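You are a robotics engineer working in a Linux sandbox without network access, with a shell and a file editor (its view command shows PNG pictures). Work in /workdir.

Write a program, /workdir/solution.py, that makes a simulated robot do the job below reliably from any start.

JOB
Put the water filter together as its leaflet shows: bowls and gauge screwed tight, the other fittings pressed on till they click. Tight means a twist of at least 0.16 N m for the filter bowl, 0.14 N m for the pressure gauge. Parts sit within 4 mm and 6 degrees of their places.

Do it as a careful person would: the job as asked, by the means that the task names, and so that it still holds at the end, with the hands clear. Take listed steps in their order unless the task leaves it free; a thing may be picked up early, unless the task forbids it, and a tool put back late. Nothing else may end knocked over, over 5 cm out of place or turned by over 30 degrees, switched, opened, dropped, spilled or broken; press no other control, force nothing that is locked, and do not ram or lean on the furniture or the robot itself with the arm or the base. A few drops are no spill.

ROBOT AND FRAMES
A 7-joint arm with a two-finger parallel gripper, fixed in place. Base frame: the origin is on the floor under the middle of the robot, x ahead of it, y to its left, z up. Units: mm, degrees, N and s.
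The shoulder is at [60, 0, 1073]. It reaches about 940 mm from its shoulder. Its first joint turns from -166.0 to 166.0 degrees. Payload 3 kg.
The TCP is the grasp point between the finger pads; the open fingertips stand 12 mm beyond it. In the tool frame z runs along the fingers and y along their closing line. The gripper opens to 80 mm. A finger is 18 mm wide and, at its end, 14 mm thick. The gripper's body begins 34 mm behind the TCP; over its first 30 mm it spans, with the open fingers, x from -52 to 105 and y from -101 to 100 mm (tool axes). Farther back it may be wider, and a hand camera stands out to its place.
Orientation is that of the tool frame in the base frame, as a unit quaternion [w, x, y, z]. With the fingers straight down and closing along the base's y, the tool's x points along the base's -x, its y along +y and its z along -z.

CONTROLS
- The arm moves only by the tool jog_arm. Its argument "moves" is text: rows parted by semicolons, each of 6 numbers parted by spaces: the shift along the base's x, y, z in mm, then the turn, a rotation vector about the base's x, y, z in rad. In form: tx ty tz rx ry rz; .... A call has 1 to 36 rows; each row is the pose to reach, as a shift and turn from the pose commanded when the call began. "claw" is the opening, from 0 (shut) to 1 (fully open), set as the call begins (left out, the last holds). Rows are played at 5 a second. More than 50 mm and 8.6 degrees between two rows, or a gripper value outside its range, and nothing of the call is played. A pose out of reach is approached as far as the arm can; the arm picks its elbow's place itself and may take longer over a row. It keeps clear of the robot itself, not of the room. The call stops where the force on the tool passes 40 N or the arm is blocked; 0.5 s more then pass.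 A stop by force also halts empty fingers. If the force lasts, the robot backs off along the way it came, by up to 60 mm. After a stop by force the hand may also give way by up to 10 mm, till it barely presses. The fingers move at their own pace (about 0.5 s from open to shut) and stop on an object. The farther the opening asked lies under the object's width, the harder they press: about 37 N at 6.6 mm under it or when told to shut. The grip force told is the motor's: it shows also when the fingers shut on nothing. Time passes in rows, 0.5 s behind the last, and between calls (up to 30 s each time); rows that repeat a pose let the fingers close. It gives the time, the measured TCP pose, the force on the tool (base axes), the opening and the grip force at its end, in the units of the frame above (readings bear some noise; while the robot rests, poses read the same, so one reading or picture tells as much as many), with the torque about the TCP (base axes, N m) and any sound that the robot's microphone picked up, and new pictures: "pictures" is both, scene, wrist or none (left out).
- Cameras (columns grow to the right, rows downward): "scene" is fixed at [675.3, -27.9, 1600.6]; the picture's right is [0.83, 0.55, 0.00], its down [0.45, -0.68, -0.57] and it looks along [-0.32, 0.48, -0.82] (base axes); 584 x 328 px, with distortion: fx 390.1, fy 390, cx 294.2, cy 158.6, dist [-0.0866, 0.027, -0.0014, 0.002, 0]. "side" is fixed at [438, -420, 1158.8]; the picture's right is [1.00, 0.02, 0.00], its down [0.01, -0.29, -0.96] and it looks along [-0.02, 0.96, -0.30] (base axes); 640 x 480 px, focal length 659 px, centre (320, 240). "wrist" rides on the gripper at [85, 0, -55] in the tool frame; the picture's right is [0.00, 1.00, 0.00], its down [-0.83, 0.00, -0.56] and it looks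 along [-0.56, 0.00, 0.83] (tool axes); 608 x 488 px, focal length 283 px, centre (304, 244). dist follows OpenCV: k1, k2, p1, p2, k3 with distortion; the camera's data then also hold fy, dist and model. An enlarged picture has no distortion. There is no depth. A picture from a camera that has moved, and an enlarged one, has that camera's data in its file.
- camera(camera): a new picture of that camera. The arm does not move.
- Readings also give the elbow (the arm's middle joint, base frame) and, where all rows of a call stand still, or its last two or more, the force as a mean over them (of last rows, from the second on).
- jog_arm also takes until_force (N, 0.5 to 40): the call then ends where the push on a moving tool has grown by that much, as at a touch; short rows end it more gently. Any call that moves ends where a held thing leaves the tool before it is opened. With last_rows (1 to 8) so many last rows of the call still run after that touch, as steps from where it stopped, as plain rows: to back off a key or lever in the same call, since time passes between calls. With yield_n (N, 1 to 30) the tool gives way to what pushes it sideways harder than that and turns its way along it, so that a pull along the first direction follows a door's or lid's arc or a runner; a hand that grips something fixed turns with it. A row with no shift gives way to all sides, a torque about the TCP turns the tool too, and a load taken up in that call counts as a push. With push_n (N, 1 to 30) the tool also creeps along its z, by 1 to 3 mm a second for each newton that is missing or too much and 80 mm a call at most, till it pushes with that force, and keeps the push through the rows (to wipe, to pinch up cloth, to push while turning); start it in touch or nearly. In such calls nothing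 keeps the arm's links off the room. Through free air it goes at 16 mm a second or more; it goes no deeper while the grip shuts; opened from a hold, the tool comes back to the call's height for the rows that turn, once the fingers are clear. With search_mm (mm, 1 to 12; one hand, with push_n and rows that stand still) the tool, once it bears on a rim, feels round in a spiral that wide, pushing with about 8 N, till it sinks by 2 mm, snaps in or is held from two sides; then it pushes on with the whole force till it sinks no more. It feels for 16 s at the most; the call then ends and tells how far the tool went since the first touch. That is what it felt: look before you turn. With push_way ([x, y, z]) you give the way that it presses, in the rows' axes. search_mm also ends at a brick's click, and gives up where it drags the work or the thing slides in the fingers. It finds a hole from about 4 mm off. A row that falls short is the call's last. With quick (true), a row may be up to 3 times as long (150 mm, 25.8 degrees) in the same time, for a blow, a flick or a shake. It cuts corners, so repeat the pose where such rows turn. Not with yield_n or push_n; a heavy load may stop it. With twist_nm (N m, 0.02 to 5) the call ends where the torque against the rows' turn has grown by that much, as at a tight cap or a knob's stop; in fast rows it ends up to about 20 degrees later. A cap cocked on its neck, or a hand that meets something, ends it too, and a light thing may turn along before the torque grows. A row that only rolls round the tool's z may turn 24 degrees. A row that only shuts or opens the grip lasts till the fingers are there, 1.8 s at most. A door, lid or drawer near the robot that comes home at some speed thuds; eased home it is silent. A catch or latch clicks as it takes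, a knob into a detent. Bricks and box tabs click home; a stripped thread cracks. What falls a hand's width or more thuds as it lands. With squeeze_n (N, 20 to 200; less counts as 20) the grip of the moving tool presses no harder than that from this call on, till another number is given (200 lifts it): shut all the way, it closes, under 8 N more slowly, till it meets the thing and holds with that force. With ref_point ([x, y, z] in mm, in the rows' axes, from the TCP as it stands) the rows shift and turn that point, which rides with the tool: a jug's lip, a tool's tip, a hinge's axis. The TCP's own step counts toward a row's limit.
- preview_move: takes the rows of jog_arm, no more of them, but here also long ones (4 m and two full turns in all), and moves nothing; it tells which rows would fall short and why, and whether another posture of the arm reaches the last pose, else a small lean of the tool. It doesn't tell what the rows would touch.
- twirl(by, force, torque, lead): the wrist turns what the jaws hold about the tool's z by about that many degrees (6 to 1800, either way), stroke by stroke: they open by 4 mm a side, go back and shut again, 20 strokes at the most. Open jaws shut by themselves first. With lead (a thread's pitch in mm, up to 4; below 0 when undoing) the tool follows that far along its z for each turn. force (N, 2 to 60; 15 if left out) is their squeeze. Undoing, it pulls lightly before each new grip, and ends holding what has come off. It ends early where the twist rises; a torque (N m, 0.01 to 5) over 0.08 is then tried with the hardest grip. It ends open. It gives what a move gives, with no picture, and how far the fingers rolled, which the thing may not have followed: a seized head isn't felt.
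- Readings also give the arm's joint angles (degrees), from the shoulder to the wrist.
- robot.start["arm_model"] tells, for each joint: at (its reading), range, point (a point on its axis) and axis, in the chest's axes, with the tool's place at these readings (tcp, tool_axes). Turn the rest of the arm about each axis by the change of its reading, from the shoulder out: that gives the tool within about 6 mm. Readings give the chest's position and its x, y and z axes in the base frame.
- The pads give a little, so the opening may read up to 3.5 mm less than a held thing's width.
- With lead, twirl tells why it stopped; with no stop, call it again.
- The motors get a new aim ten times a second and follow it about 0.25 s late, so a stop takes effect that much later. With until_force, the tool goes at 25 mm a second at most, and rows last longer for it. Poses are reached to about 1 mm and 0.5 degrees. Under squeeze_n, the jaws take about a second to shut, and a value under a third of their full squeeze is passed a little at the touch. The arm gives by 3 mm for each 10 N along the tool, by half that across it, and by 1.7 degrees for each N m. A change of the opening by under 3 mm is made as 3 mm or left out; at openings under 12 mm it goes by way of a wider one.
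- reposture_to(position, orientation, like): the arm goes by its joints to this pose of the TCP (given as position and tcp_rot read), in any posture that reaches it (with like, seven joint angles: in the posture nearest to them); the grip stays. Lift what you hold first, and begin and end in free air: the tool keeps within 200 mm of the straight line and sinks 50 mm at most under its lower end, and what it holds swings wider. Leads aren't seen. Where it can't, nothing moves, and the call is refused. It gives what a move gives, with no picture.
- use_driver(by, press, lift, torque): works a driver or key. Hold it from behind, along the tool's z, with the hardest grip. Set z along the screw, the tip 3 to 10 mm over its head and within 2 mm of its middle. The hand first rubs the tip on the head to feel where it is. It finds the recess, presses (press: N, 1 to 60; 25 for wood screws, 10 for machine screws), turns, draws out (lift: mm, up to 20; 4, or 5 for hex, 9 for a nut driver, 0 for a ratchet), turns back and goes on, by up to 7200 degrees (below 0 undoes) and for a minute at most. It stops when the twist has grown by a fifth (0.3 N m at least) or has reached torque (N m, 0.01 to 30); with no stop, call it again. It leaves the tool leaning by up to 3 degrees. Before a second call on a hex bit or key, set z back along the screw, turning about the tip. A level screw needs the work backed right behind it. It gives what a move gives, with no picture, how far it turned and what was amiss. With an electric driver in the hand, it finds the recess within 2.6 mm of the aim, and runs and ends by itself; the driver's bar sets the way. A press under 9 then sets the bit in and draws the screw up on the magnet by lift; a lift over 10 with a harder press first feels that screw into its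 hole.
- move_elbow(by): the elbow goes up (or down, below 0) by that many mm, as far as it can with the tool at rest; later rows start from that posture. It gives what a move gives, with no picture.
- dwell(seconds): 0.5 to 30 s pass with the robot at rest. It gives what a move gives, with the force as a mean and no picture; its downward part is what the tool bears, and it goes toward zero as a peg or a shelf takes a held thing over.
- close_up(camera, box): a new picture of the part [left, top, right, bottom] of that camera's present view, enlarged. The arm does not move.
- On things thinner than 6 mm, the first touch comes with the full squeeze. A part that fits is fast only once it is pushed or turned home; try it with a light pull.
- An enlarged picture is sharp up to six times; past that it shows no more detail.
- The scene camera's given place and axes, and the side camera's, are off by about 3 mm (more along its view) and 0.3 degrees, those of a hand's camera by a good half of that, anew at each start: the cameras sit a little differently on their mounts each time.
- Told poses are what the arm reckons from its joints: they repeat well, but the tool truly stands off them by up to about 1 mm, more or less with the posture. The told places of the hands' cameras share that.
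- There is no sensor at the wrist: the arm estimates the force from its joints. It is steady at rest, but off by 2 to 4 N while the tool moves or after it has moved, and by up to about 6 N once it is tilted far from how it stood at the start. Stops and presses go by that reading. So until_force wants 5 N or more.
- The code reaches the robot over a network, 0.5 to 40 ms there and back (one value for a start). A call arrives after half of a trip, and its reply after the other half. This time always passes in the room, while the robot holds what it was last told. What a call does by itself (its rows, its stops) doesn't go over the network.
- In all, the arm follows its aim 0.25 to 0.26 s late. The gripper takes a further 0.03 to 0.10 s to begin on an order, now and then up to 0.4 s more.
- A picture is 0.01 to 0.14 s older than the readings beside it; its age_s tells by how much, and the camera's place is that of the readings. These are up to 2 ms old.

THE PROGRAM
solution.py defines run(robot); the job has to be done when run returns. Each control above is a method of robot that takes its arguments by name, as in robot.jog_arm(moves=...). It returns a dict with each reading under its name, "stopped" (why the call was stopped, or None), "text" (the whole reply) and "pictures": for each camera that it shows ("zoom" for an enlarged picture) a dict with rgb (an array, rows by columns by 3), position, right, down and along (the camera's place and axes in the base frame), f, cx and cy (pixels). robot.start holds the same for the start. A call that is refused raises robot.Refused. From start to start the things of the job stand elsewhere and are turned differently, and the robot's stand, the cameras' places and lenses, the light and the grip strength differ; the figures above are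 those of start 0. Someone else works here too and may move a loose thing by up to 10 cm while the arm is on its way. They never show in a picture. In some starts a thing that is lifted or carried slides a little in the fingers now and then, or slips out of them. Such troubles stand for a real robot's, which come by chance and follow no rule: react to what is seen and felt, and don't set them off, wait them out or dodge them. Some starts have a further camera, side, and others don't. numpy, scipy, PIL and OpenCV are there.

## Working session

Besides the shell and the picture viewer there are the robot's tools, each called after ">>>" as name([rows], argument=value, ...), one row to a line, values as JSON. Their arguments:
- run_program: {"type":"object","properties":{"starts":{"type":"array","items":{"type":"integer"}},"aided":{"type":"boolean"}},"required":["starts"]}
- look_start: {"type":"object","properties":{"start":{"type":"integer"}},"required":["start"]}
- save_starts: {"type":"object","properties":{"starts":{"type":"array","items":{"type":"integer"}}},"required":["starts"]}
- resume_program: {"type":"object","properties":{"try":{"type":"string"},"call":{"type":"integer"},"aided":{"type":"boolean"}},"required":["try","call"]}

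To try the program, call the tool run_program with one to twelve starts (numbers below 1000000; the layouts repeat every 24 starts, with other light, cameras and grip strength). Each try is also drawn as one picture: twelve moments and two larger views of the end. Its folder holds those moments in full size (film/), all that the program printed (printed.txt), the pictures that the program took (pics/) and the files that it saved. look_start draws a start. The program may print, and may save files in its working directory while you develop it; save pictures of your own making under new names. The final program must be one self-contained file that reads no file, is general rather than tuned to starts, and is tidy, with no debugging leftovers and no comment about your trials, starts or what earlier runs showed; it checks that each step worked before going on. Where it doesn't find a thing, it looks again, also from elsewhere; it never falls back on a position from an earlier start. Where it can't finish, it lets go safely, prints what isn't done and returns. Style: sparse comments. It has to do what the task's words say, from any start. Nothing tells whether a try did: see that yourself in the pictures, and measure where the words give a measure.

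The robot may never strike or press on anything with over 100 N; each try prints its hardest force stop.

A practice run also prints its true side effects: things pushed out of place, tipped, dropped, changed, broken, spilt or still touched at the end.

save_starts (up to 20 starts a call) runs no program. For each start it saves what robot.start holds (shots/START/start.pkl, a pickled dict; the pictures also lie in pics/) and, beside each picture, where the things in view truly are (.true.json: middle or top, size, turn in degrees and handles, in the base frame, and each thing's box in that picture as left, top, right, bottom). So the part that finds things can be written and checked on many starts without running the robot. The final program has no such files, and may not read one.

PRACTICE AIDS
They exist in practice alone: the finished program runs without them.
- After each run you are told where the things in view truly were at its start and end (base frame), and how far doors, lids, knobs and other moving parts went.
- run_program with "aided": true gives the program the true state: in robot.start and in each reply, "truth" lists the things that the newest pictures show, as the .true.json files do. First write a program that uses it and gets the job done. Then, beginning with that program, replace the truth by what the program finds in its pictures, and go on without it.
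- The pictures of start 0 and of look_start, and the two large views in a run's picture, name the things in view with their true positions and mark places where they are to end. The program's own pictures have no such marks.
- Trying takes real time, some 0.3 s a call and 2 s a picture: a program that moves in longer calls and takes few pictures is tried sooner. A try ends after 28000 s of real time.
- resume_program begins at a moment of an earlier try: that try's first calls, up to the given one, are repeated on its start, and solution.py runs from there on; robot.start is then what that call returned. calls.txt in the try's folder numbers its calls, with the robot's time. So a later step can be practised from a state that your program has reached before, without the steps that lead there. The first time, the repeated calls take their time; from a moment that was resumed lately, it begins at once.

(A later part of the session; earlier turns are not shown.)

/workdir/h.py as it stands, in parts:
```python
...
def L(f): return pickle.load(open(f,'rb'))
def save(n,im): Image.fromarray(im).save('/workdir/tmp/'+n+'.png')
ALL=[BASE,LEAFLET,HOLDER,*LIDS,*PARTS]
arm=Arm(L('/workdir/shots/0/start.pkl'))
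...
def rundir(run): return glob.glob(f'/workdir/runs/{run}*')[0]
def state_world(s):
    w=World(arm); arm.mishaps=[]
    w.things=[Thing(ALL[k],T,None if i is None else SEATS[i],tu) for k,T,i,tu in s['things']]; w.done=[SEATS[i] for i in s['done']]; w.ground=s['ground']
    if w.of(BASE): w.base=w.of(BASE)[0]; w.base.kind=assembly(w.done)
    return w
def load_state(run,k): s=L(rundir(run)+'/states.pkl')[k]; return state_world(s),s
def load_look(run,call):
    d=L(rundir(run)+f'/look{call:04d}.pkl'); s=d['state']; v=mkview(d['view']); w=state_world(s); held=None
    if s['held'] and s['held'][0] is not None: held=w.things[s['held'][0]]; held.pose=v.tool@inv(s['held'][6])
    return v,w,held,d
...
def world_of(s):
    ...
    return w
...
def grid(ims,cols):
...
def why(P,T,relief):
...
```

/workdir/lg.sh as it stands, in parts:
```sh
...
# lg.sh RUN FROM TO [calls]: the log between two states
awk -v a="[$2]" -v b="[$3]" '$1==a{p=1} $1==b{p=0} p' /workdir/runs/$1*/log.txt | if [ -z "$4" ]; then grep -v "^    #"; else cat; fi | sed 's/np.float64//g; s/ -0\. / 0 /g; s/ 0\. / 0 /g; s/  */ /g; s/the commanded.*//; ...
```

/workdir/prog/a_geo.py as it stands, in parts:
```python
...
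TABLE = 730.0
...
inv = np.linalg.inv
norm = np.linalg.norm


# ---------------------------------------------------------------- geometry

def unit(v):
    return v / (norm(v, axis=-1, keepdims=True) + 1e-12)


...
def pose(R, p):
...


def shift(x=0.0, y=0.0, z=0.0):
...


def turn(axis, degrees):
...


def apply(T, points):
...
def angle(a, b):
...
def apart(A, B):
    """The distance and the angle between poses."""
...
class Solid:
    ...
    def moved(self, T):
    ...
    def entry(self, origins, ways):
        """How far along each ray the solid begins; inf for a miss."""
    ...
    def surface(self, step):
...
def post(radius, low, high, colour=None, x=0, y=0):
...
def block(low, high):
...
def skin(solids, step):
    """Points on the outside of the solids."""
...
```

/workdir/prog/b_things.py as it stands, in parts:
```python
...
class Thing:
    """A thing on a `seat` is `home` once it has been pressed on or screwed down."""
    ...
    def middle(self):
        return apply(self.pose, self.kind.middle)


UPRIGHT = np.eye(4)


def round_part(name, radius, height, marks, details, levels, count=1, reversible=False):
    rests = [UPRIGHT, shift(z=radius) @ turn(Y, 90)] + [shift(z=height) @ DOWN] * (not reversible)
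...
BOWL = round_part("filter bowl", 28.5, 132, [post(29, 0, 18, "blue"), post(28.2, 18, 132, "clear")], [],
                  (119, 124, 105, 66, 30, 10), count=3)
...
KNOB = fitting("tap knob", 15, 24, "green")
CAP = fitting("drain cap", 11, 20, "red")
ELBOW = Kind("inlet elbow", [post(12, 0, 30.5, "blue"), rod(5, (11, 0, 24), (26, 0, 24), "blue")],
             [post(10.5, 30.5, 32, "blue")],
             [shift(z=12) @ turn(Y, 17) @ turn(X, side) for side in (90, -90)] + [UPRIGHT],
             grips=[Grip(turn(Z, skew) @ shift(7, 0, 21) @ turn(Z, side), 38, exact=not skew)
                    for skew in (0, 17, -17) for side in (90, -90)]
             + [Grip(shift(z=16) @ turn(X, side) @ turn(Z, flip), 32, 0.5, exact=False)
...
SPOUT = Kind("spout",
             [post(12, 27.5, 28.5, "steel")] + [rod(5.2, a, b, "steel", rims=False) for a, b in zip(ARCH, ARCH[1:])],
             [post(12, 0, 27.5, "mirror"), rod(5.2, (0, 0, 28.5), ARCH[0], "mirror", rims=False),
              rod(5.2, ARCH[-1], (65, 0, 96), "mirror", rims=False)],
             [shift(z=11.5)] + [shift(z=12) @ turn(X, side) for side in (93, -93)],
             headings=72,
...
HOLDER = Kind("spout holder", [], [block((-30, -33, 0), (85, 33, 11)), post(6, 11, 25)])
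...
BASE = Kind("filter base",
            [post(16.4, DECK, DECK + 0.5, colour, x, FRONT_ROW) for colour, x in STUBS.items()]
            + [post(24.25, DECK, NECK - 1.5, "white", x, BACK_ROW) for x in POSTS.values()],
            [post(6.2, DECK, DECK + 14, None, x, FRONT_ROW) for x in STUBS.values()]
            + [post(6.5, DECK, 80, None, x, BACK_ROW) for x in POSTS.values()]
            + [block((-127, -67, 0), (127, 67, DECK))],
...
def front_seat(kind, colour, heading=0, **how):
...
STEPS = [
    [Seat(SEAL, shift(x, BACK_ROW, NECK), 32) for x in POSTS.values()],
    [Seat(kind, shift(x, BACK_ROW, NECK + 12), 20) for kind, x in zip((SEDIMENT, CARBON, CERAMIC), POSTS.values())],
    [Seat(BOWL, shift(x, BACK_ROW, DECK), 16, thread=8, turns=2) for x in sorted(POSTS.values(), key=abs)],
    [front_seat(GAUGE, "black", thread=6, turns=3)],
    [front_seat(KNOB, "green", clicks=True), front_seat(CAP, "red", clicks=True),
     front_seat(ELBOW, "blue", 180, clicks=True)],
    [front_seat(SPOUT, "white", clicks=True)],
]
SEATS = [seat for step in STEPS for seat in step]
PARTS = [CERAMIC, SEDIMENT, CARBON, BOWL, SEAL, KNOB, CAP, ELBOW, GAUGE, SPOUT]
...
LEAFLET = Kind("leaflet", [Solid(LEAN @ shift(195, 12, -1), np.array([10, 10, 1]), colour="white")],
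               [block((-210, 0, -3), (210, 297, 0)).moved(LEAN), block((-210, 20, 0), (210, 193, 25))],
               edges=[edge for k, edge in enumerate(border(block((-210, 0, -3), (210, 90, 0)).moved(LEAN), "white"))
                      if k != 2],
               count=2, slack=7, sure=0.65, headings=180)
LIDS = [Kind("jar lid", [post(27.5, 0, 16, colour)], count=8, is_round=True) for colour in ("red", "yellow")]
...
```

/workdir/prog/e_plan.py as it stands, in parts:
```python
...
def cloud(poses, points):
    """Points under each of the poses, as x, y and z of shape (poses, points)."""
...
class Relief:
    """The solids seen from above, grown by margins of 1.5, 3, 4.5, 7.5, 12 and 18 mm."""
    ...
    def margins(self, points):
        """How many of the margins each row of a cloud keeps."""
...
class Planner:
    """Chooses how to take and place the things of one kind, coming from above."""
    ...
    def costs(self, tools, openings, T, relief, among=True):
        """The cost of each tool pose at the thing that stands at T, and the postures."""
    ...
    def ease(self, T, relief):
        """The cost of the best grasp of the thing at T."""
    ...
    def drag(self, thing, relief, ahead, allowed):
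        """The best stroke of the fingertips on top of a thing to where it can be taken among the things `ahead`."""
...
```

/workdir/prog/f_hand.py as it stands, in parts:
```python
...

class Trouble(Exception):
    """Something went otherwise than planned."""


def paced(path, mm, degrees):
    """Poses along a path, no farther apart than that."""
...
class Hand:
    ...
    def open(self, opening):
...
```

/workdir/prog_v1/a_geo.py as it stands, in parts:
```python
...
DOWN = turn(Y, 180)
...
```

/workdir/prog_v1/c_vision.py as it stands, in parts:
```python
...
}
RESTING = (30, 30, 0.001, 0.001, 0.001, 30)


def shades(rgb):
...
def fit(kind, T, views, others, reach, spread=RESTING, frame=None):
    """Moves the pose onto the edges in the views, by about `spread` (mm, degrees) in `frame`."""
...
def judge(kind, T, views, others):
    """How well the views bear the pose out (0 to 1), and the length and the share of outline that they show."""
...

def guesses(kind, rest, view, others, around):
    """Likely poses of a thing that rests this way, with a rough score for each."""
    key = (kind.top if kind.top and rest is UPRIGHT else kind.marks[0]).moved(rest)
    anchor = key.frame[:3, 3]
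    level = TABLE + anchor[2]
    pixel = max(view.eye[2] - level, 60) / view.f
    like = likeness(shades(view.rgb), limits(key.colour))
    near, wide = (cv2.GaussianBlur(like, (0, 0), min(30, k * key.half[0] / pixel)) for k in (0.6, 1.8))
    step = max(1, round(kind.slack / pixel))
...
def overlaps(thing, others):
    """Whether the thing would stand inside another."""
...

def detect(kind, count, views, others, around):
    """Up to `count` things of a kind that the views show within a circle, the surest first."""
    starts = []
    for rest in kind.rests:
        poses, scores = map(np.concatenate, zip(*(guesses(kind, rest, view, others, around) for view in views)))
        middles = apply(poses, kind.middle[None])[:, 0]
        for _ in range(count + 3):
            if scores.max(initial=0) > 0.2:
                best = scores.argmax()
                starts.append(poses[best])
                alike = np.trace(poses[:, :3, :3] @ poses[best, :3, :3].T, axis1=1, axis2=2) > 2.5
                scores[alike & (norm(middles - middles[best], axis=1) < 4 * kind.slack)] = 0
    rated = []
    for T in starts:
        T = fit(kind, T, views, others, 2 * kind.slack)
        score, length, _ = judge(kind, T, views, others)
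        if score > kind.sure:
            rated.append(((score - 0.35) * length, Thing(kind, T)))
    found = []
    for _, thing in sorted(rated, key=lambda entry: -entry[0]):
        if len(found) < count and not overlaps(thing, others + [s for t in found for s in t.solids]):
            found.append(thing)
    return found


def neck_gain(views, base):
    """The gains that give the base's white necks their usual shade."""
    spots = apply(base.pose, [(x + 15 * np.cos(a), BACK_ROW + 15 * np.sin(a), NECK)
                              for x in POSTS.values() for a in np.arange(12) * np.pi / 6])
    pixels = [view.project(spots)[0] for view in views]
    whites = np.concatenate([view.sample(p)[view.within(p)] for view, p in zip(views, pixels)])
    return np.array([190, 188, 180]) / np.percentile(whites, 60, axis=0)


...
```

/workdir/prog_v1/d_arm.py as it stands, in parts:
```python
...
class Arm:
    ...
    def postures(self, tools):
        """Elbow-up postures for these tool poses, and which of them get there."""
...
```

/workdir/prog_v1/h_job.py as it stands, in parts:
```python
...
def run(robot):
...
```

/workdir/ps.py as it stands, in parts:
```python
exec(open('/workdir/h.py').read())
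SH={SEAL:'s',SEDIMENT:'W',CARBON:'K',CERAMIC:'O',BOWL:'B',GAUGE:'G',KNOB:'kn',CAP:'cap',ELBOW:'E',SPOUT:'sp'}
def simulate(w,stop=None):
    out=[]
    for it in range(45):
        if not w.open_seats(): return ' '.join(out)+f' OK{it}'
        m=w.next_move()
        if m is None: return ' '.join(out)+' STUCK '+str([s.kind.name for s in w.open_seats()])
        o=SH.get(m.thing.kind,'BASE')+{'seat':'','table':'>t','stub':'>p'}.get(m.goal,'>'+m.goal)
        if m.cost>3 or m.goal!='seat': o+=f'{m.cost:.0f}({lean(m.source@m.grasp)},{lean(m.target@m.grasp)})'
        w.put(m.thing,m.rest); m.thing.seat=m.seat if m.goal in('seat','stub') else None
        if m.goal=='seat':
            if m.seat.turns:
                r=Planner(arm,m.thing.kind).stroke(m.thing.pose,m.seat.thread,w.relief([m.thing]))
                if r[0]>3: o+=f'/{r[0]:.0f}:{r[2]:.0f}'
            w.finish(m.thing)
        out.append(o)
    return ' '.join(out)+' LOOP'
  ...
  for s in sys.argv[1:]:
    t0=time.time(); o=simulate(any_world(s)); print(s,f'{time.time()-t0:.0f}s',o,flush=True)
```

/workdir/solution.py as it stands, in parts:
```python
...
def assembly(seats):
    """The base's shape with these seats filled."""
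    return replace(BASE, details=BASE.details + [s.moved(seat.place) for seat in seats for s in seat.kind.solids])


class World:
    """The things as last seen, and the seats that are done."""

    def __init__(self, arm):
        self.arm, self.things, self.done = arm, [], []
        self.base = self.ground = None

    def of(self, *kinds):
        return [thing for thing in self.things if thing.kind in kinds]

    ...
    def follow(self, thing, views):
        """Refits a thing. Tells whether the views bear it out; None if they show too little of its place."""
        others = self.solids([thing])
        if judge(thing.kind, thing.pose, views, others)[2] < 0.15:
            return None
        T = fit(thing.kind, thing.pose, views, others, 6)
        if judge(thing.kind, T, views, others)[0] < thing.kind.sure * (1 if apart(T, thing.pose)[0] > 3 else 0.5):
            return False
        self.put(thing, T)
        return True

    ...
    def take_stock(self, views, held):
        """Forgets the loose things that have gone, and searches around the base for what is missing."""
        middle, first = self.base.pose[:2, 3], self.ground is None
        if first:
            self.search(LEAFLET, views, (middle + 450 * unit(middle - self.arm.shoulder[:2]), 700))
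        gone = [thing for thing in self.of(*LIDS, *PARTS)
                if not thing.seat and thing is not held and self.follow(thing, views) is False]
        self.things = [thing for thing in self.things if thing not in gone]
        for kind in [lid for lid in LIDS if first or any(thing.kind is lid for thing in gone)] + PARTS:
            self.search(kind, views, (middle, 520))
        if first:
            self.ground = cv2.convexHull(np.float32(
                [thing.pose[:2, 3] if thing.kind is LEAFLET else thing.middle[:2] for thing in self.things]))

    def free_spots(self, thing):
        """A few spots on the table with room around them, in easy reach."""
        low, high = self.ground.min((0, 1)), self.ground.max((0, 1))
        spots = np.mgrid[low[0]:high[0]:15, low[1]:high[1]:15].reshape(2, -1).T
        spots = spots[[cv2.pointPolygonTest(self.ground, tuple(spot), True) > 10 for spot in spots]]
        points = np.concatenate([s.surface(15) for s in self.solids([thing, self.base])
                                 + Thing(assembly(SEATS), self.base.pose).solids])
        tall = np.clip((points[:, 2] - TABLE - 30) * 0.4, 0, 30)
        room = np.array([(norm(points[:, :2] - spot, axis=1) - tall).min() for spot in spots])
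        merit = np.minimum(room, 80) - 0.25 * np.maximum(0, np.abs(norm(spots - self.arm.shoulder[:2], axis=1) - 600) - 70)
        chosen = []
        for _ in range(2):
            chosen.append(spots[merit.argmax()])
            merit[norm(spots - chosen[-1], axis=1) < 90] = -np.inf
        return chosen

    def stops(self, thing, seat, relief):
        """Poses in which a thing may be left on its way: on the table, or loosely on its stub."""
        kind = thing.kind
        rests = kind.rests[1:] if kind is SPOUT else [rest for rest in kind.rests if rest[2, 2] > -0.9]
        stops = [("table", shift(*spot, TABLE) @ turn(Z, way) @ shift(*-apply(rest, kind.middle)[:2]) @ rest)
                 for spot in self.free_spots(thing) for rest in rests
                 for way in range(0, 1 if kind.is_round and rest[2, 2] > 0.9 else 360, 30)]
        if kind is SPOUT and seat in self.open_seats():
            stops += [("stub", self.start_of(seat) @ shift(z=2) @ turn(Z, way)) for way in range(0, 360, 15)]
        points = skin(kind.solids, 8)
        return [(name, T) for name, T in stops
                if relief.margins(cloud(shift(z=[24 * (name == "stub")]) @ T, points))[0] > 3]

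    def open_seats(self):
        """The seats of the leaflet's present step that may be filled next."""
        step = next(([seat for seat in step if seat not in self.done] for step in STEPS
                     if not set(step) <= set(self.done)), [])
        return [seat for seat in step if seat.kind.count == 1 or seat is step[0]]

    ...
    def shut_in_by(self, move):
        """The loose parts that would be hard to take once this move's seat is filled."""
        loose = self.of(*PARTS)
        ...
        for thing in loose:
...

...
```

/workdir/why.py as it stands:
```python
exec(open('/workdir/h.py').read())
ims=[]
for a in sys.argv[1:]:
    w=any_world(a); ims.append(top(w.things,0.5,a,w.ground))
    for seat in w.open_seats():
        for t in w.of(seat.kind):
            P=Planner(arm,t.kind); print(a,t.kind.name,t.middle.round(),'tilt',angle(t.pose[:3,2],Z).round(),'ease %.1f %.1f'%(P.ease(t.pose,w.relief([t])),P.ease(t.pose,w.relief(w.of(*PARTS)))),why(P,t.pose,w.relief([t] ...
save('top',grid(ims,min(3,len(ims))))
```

```bash
cd /workdir && for d in runs/022*; do echo $d; grep -B3 "left the tool" $d/log.txt | grep -v TROUBLE | grep -E "left the tool|deliver|take" | sed 's/np.float64//g' | cut -c1-140; done 2>&1 | head -70; ls runs/022_start51 | head -20
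```

```text
runs/022_start49
deliver inlet elbow table
    #434 t971.6 n31 {} p[568.9, 315.8, 793.0] F[-2.0, -0.3, -1.8] Tz-0.43 w0.0 q3 20.9 stopped in row 7: the held thing left the tool; the c
runs/022_start51
runs/022_start52
runs/022_start54
deliver pressure gauge seat
    #284 t705.2 n16 {} p[388.3, 522.6, 882.3] F[-1.3, -1.1, -1.5] Tz-0.06 w0.0 q3 13.3 stopped in row 8: the held thing left the tool; the c
runs/022_start55
deliver seal seat
    #29 t94.7 n21 {} p[452.1, 313.0, 788.5] F[-0.7, -2.0, -0.1] Tz-0.11 w14.4 q3 4.8 stopped in row 4: the held thing left the tool; the com
deliver tap knob table
    #81 t214.5 n28 {} p[526.3, 590.8, 897.4] F[0.1, -1.5, 0.8] Tz-0.14 w0.0 q3 14.4 stopped in row 10: the held thing left the tool; the com
runs/022_start56
deliver filter bowl table
    #65 t189.5 n16 {} p[663.4, 451.7, 864.5] F[-0.3, 1.7, 0.6] Tz0.22 w0.0 q3 -14.2 stopped in row 4: the held thing left the tool; the comm
deliver inlet elbow table
    #490 t1151.9 n17 {} p[222.3, 505.2, 792.0] F[-2.2, 0.9, -1.0] Tz0.46 w0.0 q3 50.9 stopped in row 5: the held thing left the tool; the co
runs/022_start57
deliver filter bowl table
    #103 t276.4 n31 {} p[489.8, 354.3, 862.7] F[0.0, 0.1, -0.3] Tz-0.25 w0.0 q3 -2.5 stopped in row 4: the held thing left the tool; the com
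runs/022_start58
runs/022_start59
runs/022_start60
deliver sediment cartridge seat
    #86 t249.7 n23 {} p[284.0, 569.7, 876.3] F[-1.3, 0.5, -0.4] Tz-0.08 w0.0 q3 -38.1 stopped in row 18: the held thing left the tool; the c
deliver inlet elbow table
    #448 t1060.8 n27 {} p[147.0, 599.8, 785.9] F[0.3, 0.1, -0.9] Tz-0.07 w0.0 q3 -32.3 stopped in row 15: the held thing left the tool; the 
deliver inlet elbow table
    #466 t1105.0 n17 {} p[110.7, 559.2, 791.0] F[-1.0, 1.5, -2.6] Tz-0.02 w0.0 q3 -8.4 stopped in row 5: the held thing left the tool; the c
calls.txt
film
film.png
log.txt
look0005.pkl
look0007.pkl
look0009.pkl
look0011.pkl
look0014.pkl
look0018.pkl
look0023.pkl
look0026.pkl
look0030.pkl
look0035.pkl
look0038.pkl
look0042.pkl
look0047.pkl
look0050.pkl
look0054.pkl
look0058.pkl
```

```bash
cd /workdir && python3 - <<'PY'
import re
def sub(path, old, new, count=1):
    s=open(path).read(); assert s.count(old)>=1, (path, old); open(path,'w').write(s.replace(old,new,count))
sub('prog/a_geo.py','''norm = np.linalg.norm

''','''norm = np.linalg.norm


class Trouble(Exception):
    """Something went otherwise than planned."""

''')
sub('prog/f_hand.py','''class Trouble(Exception):
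    """Something went otherwise than planned."""


''','')
sub('prog/b_things.py','''        return apply(self.pose, self.kind.middle)

''','''        return apply(self.pose, self.kind.middle)

    def trouble(self, what):
        self.doubts += 1
        return Trouble(f"the {self.kind.name} {what}")

''')
sub('prog/c_vision.py','''RESTING = (30, 30, 0.001, 0.001, 0.001, 30)
''','''RESTING = (30, 30, 0.001, 0.001, 0.001, 30)
TUMBLED = (30, 30, 10, 20, 20, 30)
''')
sub('prog/c_vision.py','''def guesses(kind''','''def best_fit(kind, starts, views, others, *how):
    """The best of the fits from several starts, and its score."""
    fits = [fit(kind, T, views, others, *how) for T in starts]
    return max(((T, judge(kind, T, views, others)[0]) for T in fits), key=lambda entry: entry[1])


def guesses(kind''')
s=open('prog/c_vision.py').read()
a=s.index('def detect('); b=s.index('def neck_gain')
s=s[:a]+'''def candidates(kind, rests, count, views, others, around):
    """The likeliest distinct poses for each way of resting, with their rough scores."""
    for rest in rests:
        poses, scores = map(np.concatenate, zip(*(guesses(kind, rest, view, others, around) for view in views)))
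        middles = apply(poses, kind.middle[None])[:, 0]
        for _ in range(count):
            if scores.max(initial=0) > 0.2:
                best = scores.argmax()
                yield poses[best], scores[best]
                alike = np.trace(poses[:, :3, :3] @ poses[best, :3, :3].T, axis1=1, axis2=2) > 2.5
                scores[alike & (norm(middles - middles[best], axis=1) < 4 * kind.slack)] = 0


def detect(kind, count, views, others, around, hints=(), tumbled=False):
    """Up to `count` things of a kind that the views show within a circle, the surest first."""
    starts = [(T, RESTING) for T in hints]
    starts += [(T, RESTING) for T, _ in candidates(kind, kind.rests, count + 3, views, others, around)]
    if tumbled:
        odd = sorted(candidates(kind, kind.tumbles, 2, views, others, around), key=lambda entry: -entry[1])
        starts += [(T, TUMBLED) for T, _ in odd[:40]]
    rated = []
    for T, spread in starts:
        T = fit(kind, T, views, others, 2 * kind.slack, spread)
        score, length, _ = judge(kind, T, views, others)
        score -= 0.12 * (spread is TUMBLED)
        if score > kind.sure and apply(T, kind.skin)[:, 2].min() > TABLE - 4:
            rated.append(((score - 0.35) * length, Thing(kind, T)))
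    found = []
    for _, thing in sorted(rated, key=lambda entry: -entry[0]):
        if len(found) < count and not overlaps(thing, others + [s for t in found for s in t.solids]):
            found.append(thing)
    return found


'''+s[b:]
open('prog/c_vision.py','w').write(s)
PY
cat > prog/g_world.py <<'EOF'
# ---------------------------------------------------------------- what stands where

def assembly(seats):
    """The base's shape with these seats filled."""
    return replace(BASE, details=BASE.details + [s.moved(seat.place) for seat in seats for s in seat.kind.solids])


def swivels(thing):
    """The thing's pose and, where a nozzle is all that shows its heading, two more beside it."""
    pivot = shift(*thing.pose[:3, 3])
    return pivot @ turn(Z, (0, 25, -25) if thing.kind is ELBOW else (0,)) @ inv(pivot) @ thing.pose


class World:
    """The things as last seen, and the seats that are done."""

    def __init__(self, arm):
        self.arm, self.things, self.done = arm, [], []
        self.base = self.ground = None

    def of(self, *kinds):
        return [thing for thing in self.things if thing.kind in kinds]

    def wanted(self, kind):
        return kind.count - len(self.of(kind)) - sum(seat.kind is kind for seat in self.done)

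    def solids(self, but=()):
        return [solid for thing in self.things if thing not in but for solid in thing.solids]

    def relief(self, but=(), more=()):
        return Relief([block((0, 0, 0), (1, 1, 1)), *self.solids(but), *more])

    def reach(self, spots):
        return norm(spots[..., :2] - self.arm.shoulder[:2], axis=-1)

    def inside(self, spot):
        """How far a spot lies inside the part of the table on which the things first stood."""
        return cv2.pointPolygonTest(self.ground, (float(spot[0]), float(spot[1])), True)

    def open_seats(self):
        """The seats of the leaflet's present step that may be filled next."""
        step = next(([seat for seat in step if seat not in self.done] for step in STEPS
                     if not set(step) <= set(self.done)), [])
        return [seat for seat in step if seat.kind.count == 1 or seat is step[0]]

    def start_of(self, seat):
        return self.base.pose @ seat.place @ shift(z=seat.thread)

    def finish(self, thing):
        self.things.remove(thing)
        self.done.append(thing.seat)
        self.base.kind, self.base.doubts = assembly(self.done), 0

    def put(self, thing, T):
        if thing is self.base:
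            for rider in self.things:
                if rider.seat:
                    rider.pose = T @ inv(thing.pose) @ rider.pose
        thing.pose = T

    def follow(self, thing, views):
        """Refits a thing. Tells whether the views bear it out; None if they show too little of its place."""
        others = self.solids([thing])
        if judge(thing.kind, thing.pose, views, others)[2] < 0.15:
            return None
        T, score = best_fit(thing.kind, swivels(thing), views, others, 6)
        if score < thing.kind.sure * (1 if apart(T, thing.pose)[0] > 3 else 0.5):
            return False
        self.put(thing, T)
        return True

    def hiders(self, kind, but=()):
        return self.solids([*but, *self.of(HOLDER) * (kind is SPOUT)])

    def refind(self, thing, views):
        """Searches around the place of a thing that may have shifted or tipped."""
        found = detect(thing.kind, 1, views, self.hiders(thing.kind, [thing]), (thing.middle[:2], 130),
                       swivels(thing), tumbled=thing.doubts > 2)
        if found:
            thing.pose = found[0].pose
        return bool(found)

    def search(self, kind, views, around, tumbled=False):
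        if self.wanted(kind) > 0:
            found = detect(kind, self.wanted(kind), views, self.hiders(kind), around, tumbled=tumbled)
            self.things += found
            if kind is SPOUT and found and found[0].pose[2, 2] > 0.9:
                self.things = [thing for thing in self.things if thing.kind is not HOLDER]
                self.things.append(Thing(HOLDER, found[0].pose @ inv(SPOUT.rests[0])))

    def search_seat(self, seat, views):
        """Looks whether a missing part has fallen onto its post."""
        if self.wanted(seat.kind) > 0:
            starts = self.start_of(seat) @ turn(Z, np.arange(1 if seat.kind.is_round else 12) * 30)
            T, score = best_fit(seat.kind, starts, views, self.solids(), 6, (0.7, 0.7, 4, 0.5, 0.5, 20), starts[0])
            if score > 0.55:
                self.things.append(Thing(seat.kind, T, seat, home=not (seat.clicks or seat.turns)))

    def find_base(self, views):
        if self.base and self.follow(self.base, views) is not False:
            return True
        others = self.solids([thing for thing in self.things if thing.seat or thing is self.base])
        found = detect(assembly(self.done), 1, views, others, (self.arm.shoulder[:2], 1100))
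        if found and self.base:
            self.put(self.base, found[0].pose)
        elif found:
            self.base = found[0]
            self.things += found
        return bool(found)

    def take_stock(self, views, held, thorough):
        """Forgets the loose things that have gone, and searches around the base for what is missing."""
        middle, first = self.base.pose[:2, 3], self.ground is None
        if first:
            self.search(LEAFLET, views, (middle + 450 * unit(middle - self.arm.shoulder[:2]), 700))
        gone = [thing for thing in self.of(*LIDS, *PARTS) if not thing.seat and thing is not held
                and (self.refind if thing.doubts else self.follow)(thing, views) is False]
        self.things = [thing for thing in self.things if thing not in gone]
        for kind in [lid for lid in LIDS if first or any(thing.kind is lid for thing in gone)] + PARTS:
            self.search(kind, views, (middle, 520))
        if first:
            self.ground = cv2.convexHull(np.float32(
                [thing.pose[:2, 3] if thing.kind is LEAFLET else thing.middle[:2] for thing in self.things]))
        elif thorough:
            for seat in self.open_seats():
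                self.search_seat(seat, views)
                self.search(seat.kind, views, (middle, 520), tumbled=True)

    def free_spots(self, thing):
        """A few spots on the table with room around them, in easy reach."""
        low, high = self.ground.min((0, 1)), self.ground.max((0, 1))
        spots = np.mgrid[low[0]:high[0]:15, low[1]:high[1]:15].reshape(2, -1).T
        inside = np.array([self.inside(spot) for spot in spots])
        spots, inside = spots[inside > 10], inside[inside > 10]
        points = np.concatenate([s.surface(15) for s in self.solids([thing, self.base])
                                 + Thing(assembly(SEATS), self.base.pose).solids])
        tall = np.clip((points[:, 2] - TABLE - 30) * 0.4, 0, 30)
        room = np.array([(norm(points[:, :2] - spot, axis=1) - tall).min() for spot in spots])
        merit = np.minimum(room, np.minimum(inside + 35, 80))
        merit -= 0.25 * np.maximum(0, np.abs(self.reach(spots) - 600) - 70)
        chosen = []
        for _ in range(2):
            chosen.append(spots[merit.argmax()])
            merit[norm(spots - chosen[-1], axis=1) < 90] = -np.inf
        return chosen

    def stops(self, thing, seat, relief):
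        """Poses in which a thing may be left on its way: on the table, or loosely on its stub."""
        kind = thing.kind
        rests = kind.rests[1:] if kind is SPOUT else [
            rest for rest in kind.rests if min(rest[2, 2], -thing.pose[2, 2]) > -0.9 or thing.pose[2, 2] < -0.9]
        stops = [("table", shift(*spot, TABLE) @ turn(Z, way) @ shift(*-apply(rest, kind.middle)[:2]) @ rest)
                 for spot in self.free_spots(thing) for rest in rests
                 for way in range(0, 1 if kind.is_round and abs(rest[2, 2]) > 0.9 else 360, 30)]
        if kind is SPOUT and seat in self.open_seats():
            stops += [("stub", self.start_of(seat) @ shift(z=2) @ turn(Z, way)) for way in range(0, 360, 15)]
        return [(name, T) for name, T in stops
                if relief.margins(cloud(shift(z=[24 * (name == "stub")]) @ T, kind.skin))[0] > 3]

    def route(self, thing, seat, straight=True, held=None):
        planner, relief = Planner(self.arm, thing.kind, held), self.relief([thing])
        move = planner.move(thing, seat, self.start_of(seat), relief, straight=straight)
        if move.cost > 5.5 and (held or planner.ease(thing.pose, relief) < np.inf):
            move = planner.move(thing, seat, self.start_of(seat), relief, self.stops(thing, seat, relief), straight)
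        return move

    def set_aside(self, thing):
        seat = next(seat for seat in SEATS if seat.kind is thing.kind and seat not in self.done)
        return self.route(thing, seat, straight=False)

    def unblocking(self, things):
        """Moves that take a part out of the way of one of these, the most helpful first."""
        blockers = []
        for thing in things:
            planner = Planner(self.arm, thing.kind)
            near = [other for other in self.of(*PARTS) if other is not thing and norm(other.middle - thing.middle) < 250]
            if planner.ease(thing.pose, self.relief([thing, *near])) < np.inf:
                blockers += [(min(planner.ease(thing.pose, self.relief([thing, other])), 20)
                              + norm(other.middle - thing.middle) / 100, other) for other in near]
        for _, other in sorted(blockers, key=lambda entry: entry[0]):
            yield self.set_aside(other)

    def dragging(self, things):
        """Strokes that bring one of these to where it can be taken when its turn has come."""
        for thing in things:
            last = max(k for k, seat in enumerate(SEATS) if seat.kind is thing.kind)
            ahead = self.relief([thing], Thing(assembly(SEATS[:last]), self.base.pose).solids)
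            limit = min(self.inside(thing.middle), 0)
            yield Planner(self.arm, thing.kind).drag(
                thing, self.relief([thing]), ahead, lambda T: self.inside(apply(T, thing.kind.middle)) >= limit)

    def shut_in_by(self, move):
        """The loose parts that would be hard to take once this move's seat is filled."""
        loose = self.of(*PARTS)
        now, then = self.relief(loose), self.relief(loose, Thing(move.thing.kind, move.target).solids)
        for thing in loose:
            if thing is not move.thing and norm(thing.middle[:2] - move.target[:2, 3]) < 330:
                planner = Planner(self.arm, thing.kind)
                cost = planner.ease(thing.pose, then)
                if cost > 4 and cost >= planner.ease(thing.pose, now) + 1:
                    yield thing

    def turning_base(self):
        """Moves that turn the bare base round, if its fittings would come to stand behind the bowls."""
        base, shoulder = self.base, self.arm.shoulder
        if self.done or angle(base.pose[:2, 1], base.pose[:2, 3] - shoulder[:2]) < 100:
            return
        relief = self.relief([base])
        x, y, way = np.mgrid[-120:121:15, -120:121:15, -40:41:10].reshape(3, -1)
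        poses = shift(x, y) @ base.pose @ turn(Z, 180 + way)
        cost = (np.abs(self.reach(poses[:, :3, 3]) - 640) / 100 + np.hypot(x, y) / 200
                + angle(poses[:, :2, 1], poses[:, :2, 3] - shoulder[:2]) / 90
                + np.array([np.inf, np.inf, 8, 4, 2, 0.7, 0])[relief.margins(cloud(poses, skin(BASE.solids, 14)))])
        for k in np.argsort(cost)[:min(10, np.isfinite(cost).sum())]:
            yield Planner(self.arm, base.kind).move(base, None, poses[k], relief)

    def moves(self):
        """What could be done next, in the order of preference."""
        yield from self.turning_base()
        due = sorted(((thing, seat) for seat in self.open_seats() for thing in self.of(seat.kind)),
                     key=lambda pair: -pair[0].pose[2, 2])
        routes = []
        for thing, seat in due:
            routes.append(self.route(thing, seat))
            if routes[-1].cost < 1.5:
                break
        for move in sorted(routes, key=lambda move: move.cost)[:1]:
            if move.cost < np.inf and move.goal == "seat" and not move.thing.kind.is_squat:
                for thing in self.shut_in_by(move):
                    yield self.set_aside(thing)
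                    yield from self.unblocking([thing])
                    yield from self.dragging([thing])
            yield move
        yield from self.unblocking([thing for thing, _ in due])
        yield from self.dragging([thing for thing, _ in due])

    def next_move(self):
        return next((move for move in self.moves() if move.cost < np.inf), None)
EOF
python3 - <<'PY'
def sub(path, old, new, count=1):
    s=open(path).read(); assert s.count(old)>=1, (path, old); open(path,'w').write(s.replace(old,new,count))
sub('/workdir/prog/g_world.py','''[
            rest for rest in kind.rests if min(rest[2, 2], -thing.pose[2, 2]) > -0.9 or thing.pose[2, 2] < -0.9]''','''[
            rest for rest in kind.rests if rest[2, 2] > -0.9 or thing.pose[2, 2] < -0.9]''')
sub('/workdir/h.py','''w.things=[Thing(ALL[k],T,None if i is None else SEATS[i],tu) for k,T,i,tu in s['things']]''','''w.things=[Thing(ALL[k],T,None if i is None else SEATS[i],x[0] if x else False,tu,x[1] if x else 0) for k,T,i,tu,*x in s['things']]''')
PY
export OMP_NUM_THREADS=1; (timeout 550 python3 ps.py 2 15 19 022_start54:-1 > tmp/a.txt 2>&1 &  timeout 550 python3 ps.py 20 22 022_start55:-1 > tmp/b.txt 2>&1; wait); cat tmp/a.txt tmp/b.txt
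```

```text
2 26s BASE>t1(22,22) s s s K O W B4(52,37) B>t6(7,82) B B>t8(7,7) B4(45,44) G/7:30 kn cap5(29,30) E>t10(29,45) E sp OK18
15 91s BASE>t1(22,22) s s W>t3(7,7) s W O K3(30,29) B B B>t8(7,7) B3(52,37) G/4:52 kn4(22,22) E>t14(2,2) E>t10(30,45) E3(22,22) cap>t1(0,0) cap>t1(0,0) cap>t1(0,0) cap>t1(0,0) cap>t1(0,0) cap>t1(0,0) cap>t1(0,0) cap>t1(0,0) cap>t1(0,0) cap>t1(0,0) cap>t1(0,0) cap>t1(0,0) cap>t1(0,0) cap>t1(0,0) cap>t1(0,0) cap>t1(0,0) cap>t1(0,0) cap>t1(0,0) cap>t1(0,0) cap>t1(0,0) cap>t1(0,0) cap>t1(0,0) cap>t1(0,0) cap>t1(0,0) cap>t1(0,0) cap>t1(0,0) cap>t1(0,0) cap>t1(0,0) LOOP
19 21s s s s W O B>t13(16,7) K B B4(52,37) B>t6(15,75) B G/4:52 kn cap4(22,22) E>t13(0,0) E>t10(30,45) E sp OK18
022_start54:-1 10s G>t16(45,30) G>t9(30,45) G/6:30 kn cap7(29,30) E>t12(45,30) E sp OK8
20 33s s s O>t3(0,0) s B>t9(30,30) O W K B7(52,37) B>t8(7,7) B4(52,37) B5(45,44) G/4:52 kn cap4(22,22) STUCK ['inlet elbow']
22 26s s s s O W K B>t8(7,7) B3(52,37) B>t9(7,7) B4(52,37) STUCK ['filter bowl']
022_start55:-1 1s  STUCK ['tap knob']
```

```bash
cd /workdir && python3 - <<'PY'
def sub(path, old, new, count=1):
    s=open(path).read(); assert s.count(old)>=1, (path, old); open(path,'w').write(s.replace(old,new,count))
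sub('prog/g_world.py','''            limit = min(self.inside(thing.middle), 0)
            yield Planner(self.arm, thing.kind).drag(
                thing, self.relief([thing]), ahead, lambda T: self.inside(apply(T, thing.kind.middle)) >= limit)
''','''            planner, limit = Planner(self.arm, thing.kind), min(self.inside(thing.middle), 0)
            if planner.ease(thing.pose, ahead) == np.inf:
                yield planner.drag(thing, self.relief([thing]), ahead,
                                   lambda T: self.inside(apply(T, thing.kind.middle)) >= limit)
''')
sub('ps.py',"{'seat':'','table':'>t','stub':'>p'}.get(m.goal,'>'+m.goal)","('>DRAG' if m.grip is None else {'seat':'','table':'>t','stub':'>p'}[m.goal])")
sub('ps.py',"t0=time.time(); o=simulate(any_world(s)); print(s,f'{time.time()-t0:.0f}s',o,flush=True)","""t0=time.time(); w=any_world(s); o=simulate(w); print(s,f'{time.time()-t0:.0f}s',o,flush=True)
    if 'OK' not in o: dump_world(w,s.replace(':','_'))""")
open('h.py','a').write('''
def dump_world(w,name):
    pickle.dump(dict(things=[(0 if t is w.base else ALL.index(t.kind),t.pose,SEATS.index(t.seat) if t.seat else None,t.turned,t.home,t.doubts) for t in w.things],done=[SEATS.index(s) for s in w.done],ground=w.ground),open(f'/workdir/tmp/stuck_{name}.pkl','wb'))
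_any_world=any_world
def any_world(a): return state_world(L(f'/workdir/tmp/stuck_{a[1:]}.pkl')) if a[0]=='@' else _any_world(a)
''')
sub('why.py',"why(P,t.pose,w.relief([t])))","why(P,t.pose,w.relief([t])),'| seat %.1f'%P.ease(w.start_of(seat),w.relief([t])),why(P,w.start_of(seat),w.relief([t])),'base r %.0f a %.0f'%(w.reach(w.base.pose[:3,3]),angle(w.base.pose[:2,1],w.base.pose[:2,3]-[60,0])))")
PY
export OMP_NUM_THREADS=1; (timeout 550 python3 ps.py 15  022_start55:-1 > tmp/a.txt 2>&1 &  timeout 550 python3 ps.py 20 22 > tmp/b.txt 2>&1; wait); cat tmp/a.txt tmp/b.txt; python3 why.py @15 @20 @22 @022_start55_-1
```

```text
15 27s BASE>t1(22,22) s s W>t3(7,7) s W O K3(30,29) B B B>t8(7,7) B3(52,37) G/4:52 kn4(22,22) E>t14(2,2) E>t10(30,45) E3(22,22) STUCK ['drain cap']
022_start55:-1 1s  STUCK ['tap knob']
20 37s s s O>t3(0,0) s B>DRAG9(30,30) O W K B7(52,37) B>t8(7,7) B4(52,37) B5(45,44) G/4:52 kn cap4(22,22) STUCK ['inlet elbow']
22 29s s s s O W K B>t8(7,7) B3(52,37) B>t9(7,7) B4(52,37) STUCK ['filter bowl']
@15 drain cap [348. 466. 740.] tilt 0.0 ease 0.0 0.0 ik 2487/3600 lean 0-90 tipT 584 bodyT 393 ownT 393 ownB 393 links 393 tips 393 body 154  | seat inf ik 2204/3600 lean 0-90 tipT 2204 bodyT 1778 ownT 1778 ownB 1778 links 1622 tips 170 body 0  base r 673 a 1
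@20 inlet elbow [427. 806. 740.] tilt 90.0 ease inf inf ik 8/392 lean 38-47 tipT 4 bodyT 2 ownT 2 ownB 2 links 0 tips 0 body 0  | seat 1.2 ik 132/300 lean 0-90 tipT 132 bodyT 128 ownT 128 ownB 128 links 128 tips 112 body 40  base r 730 a 12
@22 filter bowl [617. 640. 758.] tilt 90.0 ease inf inf ik 96/1800 lean 15-61 tipT 96 bodyT 76 ownT 58 ownB 31 links 4 tips 0 body 0  | seat 0.0 ik 3710/7200 lean 0-90 tipT 3710 bodyT 3584 ownT 3584 ownB 1933 links 1869 tips 1725 body 1464  base r 706 a 3
@022_start55_-1 tap knob [495. 703. 745.] tilt 90.0 ease inf inf ik 133/900 lean 15-68 tipT 18 bodyT 6 ownT 6 ownB 6 links 0 tips 0 body 0  | seat 1.3 ik 2270/3600 lean 0-90 tipT 2270 bodyT 1854 ownT 1854 ownB 1854 links 1767 tips 677 body 70  base r 666 a 5
```

View /workdir/tmp/top.png

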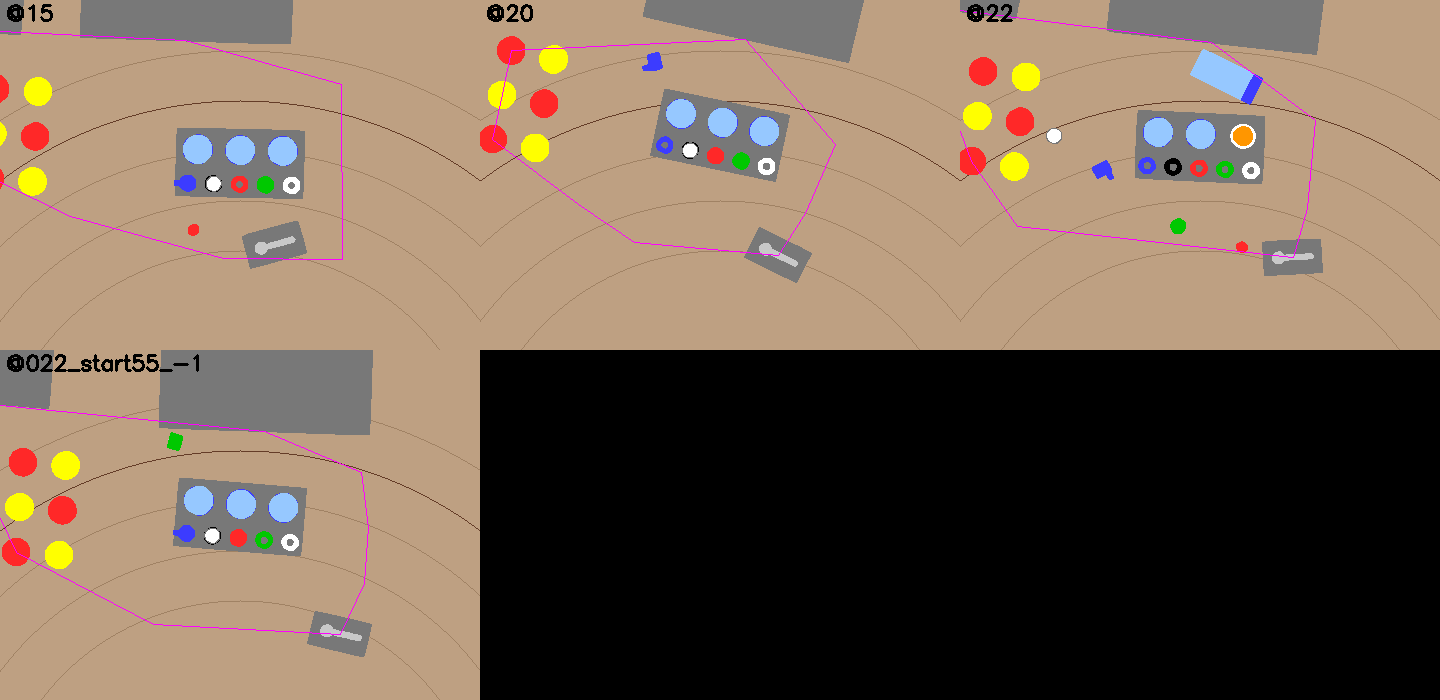

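```bash
cd /workdir && python3 - <<'PY'
def sub(path, old, new, count=1):
    s=open(path).read(); assert s.count(old)>=1, (path, old); open(path,'w').write(s.replace(old,new,count))
# keep SEATS order as it was for old logs: knob, cap, elbow -> handled in harness
sub('prog/b_things.py','''    [front_seat(KNOB, "green", clicks=True), front_seat(CAP, "red", clicks=True),
     front_seat(ELBOW, "blue", 180, clicks=True)],
''','''    [front_seat(CAP, "red", clicks=True)],
    [front_seat(KNOB, "green", clicks=True), front_seat(ELBOW, "blue", 180, clicks=True)],
''')
sub('h.py',"def load_state(run,k): s=L(rundir(run)+'/states.pkl')[k]; return state_world(s),s",'''def old(run,s):
    if int(run[:3])<=22:
        sw=lambda i:{10:11,11:10}.get(i,i)
        s['things']=[(k,T,sw(i),tu) for k,T,i,tu in s['things']]; s['done']=[sw(i) for i in s['done']]
        if s['held']: s['held']=(s['held'][0],sw(s['held'][1]),*s['held'][2:])
    return s
def load_state(run,k): s=old(run,L(rundir(run)+'/states.pkl')[k]); return state_world(s),s''')
sub('h.py',"s=d['state']; v=mkview","s=old(run,d['state']); v=mkview")
PY
cat > tmp/x.py <<'EOF'
exec(open('/workdir/h.py').read())
for n,kind in ((20,ELBOW),(22,BOWL),(19,BOWL)):
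    w=world_of(n); t=max(w.of(kind),key=lambda t:w.reach(t.middle)); P=Planner(arm,kind)
    print(n,'r',w.reach(t.middle),'inside',w.inside(t.middle),'ease',P.ease(t.pose,w.relief([t])),P.ease(t.pose,w.relief(w.of(*PARTS))),why(P,t.pose,w.relief([t])))
    relief=w.relief([t]); thing=t; self=P
    points = apply(thing.pose, skin(self.kind.solids, 3))
    top = points[points[:, 2] > points[:, 2].max() - 1.5].mean(0)
    top[2] = points[:, 2].max() + 3
    tools = (turn(Z, np.arange(24) * 15)[:, None] @ turn(Y, np.arange(-3, 4) * 15) @ DOWN).reshape(-1, 4, 4)
    tools = shift(*top) @ tools @ shift(9 * np.sign(tools[:, 2, 0].round(2)), 0, -12)
    c=self.costs(tools,0,thing.pose,relief)[0]; print(' ik',arm.postures(tools)[1].sum(),'cost',np.sort(c)[:5], 'margin',relief.margins(cloud(shift(z=[4]) @ t.pose, kind.skin)))
    e=unit(np.r_[t.middle[:2]-[60,0],0])
    for a in (180,150,120,90,-90,-120,-150):
        way=turn(Z,a)[:3,:3]@e; o=''
        for d in (15,30,45,60,90,120,150):
            T=shift(*d*way)@t.pose; o+=f' {d}:in{w.inside(apply(T,kind.middle)):.0f},m{relief.margins(cloud(shift(z=[4]) @ T, kind.skin))[0]},e{P.ease(T,relief):.0f}'
        print(' ',a,o)
EOF
OMP_NUM_THREADS=1 python3 tmp/x.py; grep -n "^\[" runs/022_start55/log.txt | awk '$3>75 && $3<100'
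```

```text
20 r 885.624347926194 inside 37.50096605618474 ease inf inf ik 8/392 lean 38-47 tipT 4 bodyT 2 ownT 2 ownB 2 links 1 tips 1 body 0 
 ik 3 cost [inf inf inf inf inf] margin [6]
  180  15:in52,m6,einf 30:in67,m5,einf 45:in82,m0,einf 60:in97,m0,einf 90:in127,m0,einf 120:in157,m0,einf 150:in187,m0,einf
  150  15:in51,m6,einf 30:in65,m6,einf 45:in79,m4,einf 60:in92,m0,einf 90:in120,m0,einf 120:in147,m0,einf 150:in170,m0,einf
  120  15:in46,m6,einf 30:in55,m6,einf 45:in64,m5,einf 60:in73,m2,einf 90:in91,m0,einf 120:in108,m1,einf 150:in126,m6,einf
  90  15:in39,m6,einf 30:in41,m6,einf 45:in42,m4,einf 60:in44,m0,einf 90:in47,m0,einf 120:in50,m0,einf 150:in53,m5,einf
  -90  15:in36,m6,einf 30:in34,m6,einf 45:in33,m6,einf 60:in31,m6,einf 90:in28,m6,einf 120:in25,m6,einf 150:in22,m1,einf
  -120  15:in44,m6,einf 30:in50,m6,einf 45:in56,m6,einf 60:in62,m6,einf 90:in74,m5,einf 120:in86,m4,einf 150:in98,m3,einf
  -150  15:in50,m6,einf 30:in62,m5,einf 45:in74,m3,einf 60:in86,m0,einf 90:in110,m0,einf 120:in134,m0,einf 150:in159,m0,einf
22 r 848.1883541269001 inside 36.663209776223795 ease inf inf ik 96/1800 lean 15-61 tipT 96 bodyT 76 ownT 58 ownB 31 links 31 tips 9 body 0 
 ik 27 cost [0.6 0.7 0.7 0.8 1.2] margin [6]
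  180  15:in49,m4,einf 30:in62,m0,einf 45:in74,m0,einf 60:in87,m0,einf 90:in112,m0,einf 120:in137,m0,einf 150:in162,m0,einf
  150  15:in52,m4,einf 30:in67,m0,einf 45:in82,m0,einf 60:in97,m0,einf 90:in127,m0,einf 120:in156,m0,einf 150:in186,m0,einf
  120  15:in50,m5,einf 30:in63,m4,einf 45:in77,m0,einf 60:in90,m0,einf 90:in114,m0,einf 120:in130,m0,einf 150:in147,m0,einf
  90  15:in45,m6,einf 30:in53,m3,einf 45:in61,m0,einf 60:in68,m0,einf 90:in70,m0,einf 120:in72,m0,einf 150:in73,m0,einf
  -90  15:in28,m6,einf 30:in20,m6,einf 45:in12,m6,einf 60:in4,m6,einf 90:in-13,m5,einf 120:in-29,m0,einf 150:in-46,m0,einf
  -120  15:in36,m5,einf 30:in35,m4,einf 45:in34,m2,einf 60:in33,m2,einf 90:in31,m0,e11 120:in30,m0,einf 150:in28,m0,e10
  -150  15:in43,m4,einf 30:in50,m0,einf 45:in57,m0,einf 60:in64,m0,einf 90:in77,m0,e17 120:in90,m0,e15 150:in104,m0,einf
19 r 805.2650712528584 inside 35.226255623609426 ease 6.6028802321788485 6.6028802321788485 ik 719/1800 lean 0-90 tipT 719 bodyT 312 ownT 246 ownB 87 links 85 tips 18 body 4 
 ik 80 cost [0.1 0.1 0.1 0.1 0.1] margin [2]
  180  15:in47,m0,e6 30:in59,m0,e3 45:in70,m0,e6 60:in82,m0,einf 90:in105,m0,einf 120:in129,m0,einf 150:in138,m0,einf
  150  15:in50,m0,e8 30:in65,m0,e3 45:in80,m0,einf 60:in95,m0,einf 90:in124,m0,einf 120:in154,m0,einf 150:in183,m0,einf
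  120  15:in49,m0,e7 30:in63,m0,e6 45:in77,m0,einf 60:in91,m0,einf 90:in119,m0,einf 120:in137,m0,einf 150:in150,m0,e14
  90  15:in45,m0,e7 30:in54,m0,e7 45:in63,m0,e4 60:in73,m0,e6 90:in79,m0,einf 120:in76,m0,einf 150:in74,m0,einf
  -90  15:in26,m4,e3 30:in16,m3,e3 45:in7,m0,e5 60:in-2,m0,e7 90:in-21,m0,e9 120:in-40,m0,einf 150:in-59,m0,einf
  -120  15:in33,m0,e5 30:in31,m0,e3 45:in28,m0,e5 60:in26,m0,e2 90:in22,m0,e1 120:in17,m0,e4 150:in13,m0,einf
  -150  15:in41,m0,e6 30:in46,m0,einf 45:in52,m0,einf 60:in57,m0,einf 90:in68,m0,einf 120:in79,m0,einf 150:in68,m0,e3
137:[13] call 80 cpu 77
144:[14] call 84 cpu 77
156:[15] call 92 cpu 82
164:[16] call 97 cpu 83
```

```bash
cd /workdir && cat > tmp/x.py <<'EOF'
exec(open('/workdir/h.py').read())
ims=[top(world_of(n).things,0.5,str(n),world_of(n).ground) for n in (19,20,22)]
w=load_state('022_start55',14)[0]; ims.append(top(w.things,0.5,'55:14',w.ground))
w=load_state('022_start55',15)[0]; ims.append(top(w.things,0.5,'55:15',w.ground))
ims.append(top(world_of(15).things,0.5,'15',world_of(15).ground))
save('top',grid(ims,3))
EOF
OMP_NUM_THREADS=1 python3 tmp/x.py; ls shots | tr '\n' ' '; ls shots/20 shots/20/pics 2>/dev/null
```

```text
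0 1 10 11 12 13 14 15 16 17 18 19 2 20 21 22 23 3 4 5 6 7 8 9 shots/20:
pics
start.pkl

shots/20/pics:
000_scene.json
000_scene.png
000_scene.true.json
000_side.json
000_side.png
000_side.true.json
000_wrist.json
000_wrist.png
000_wrist.true.json
```

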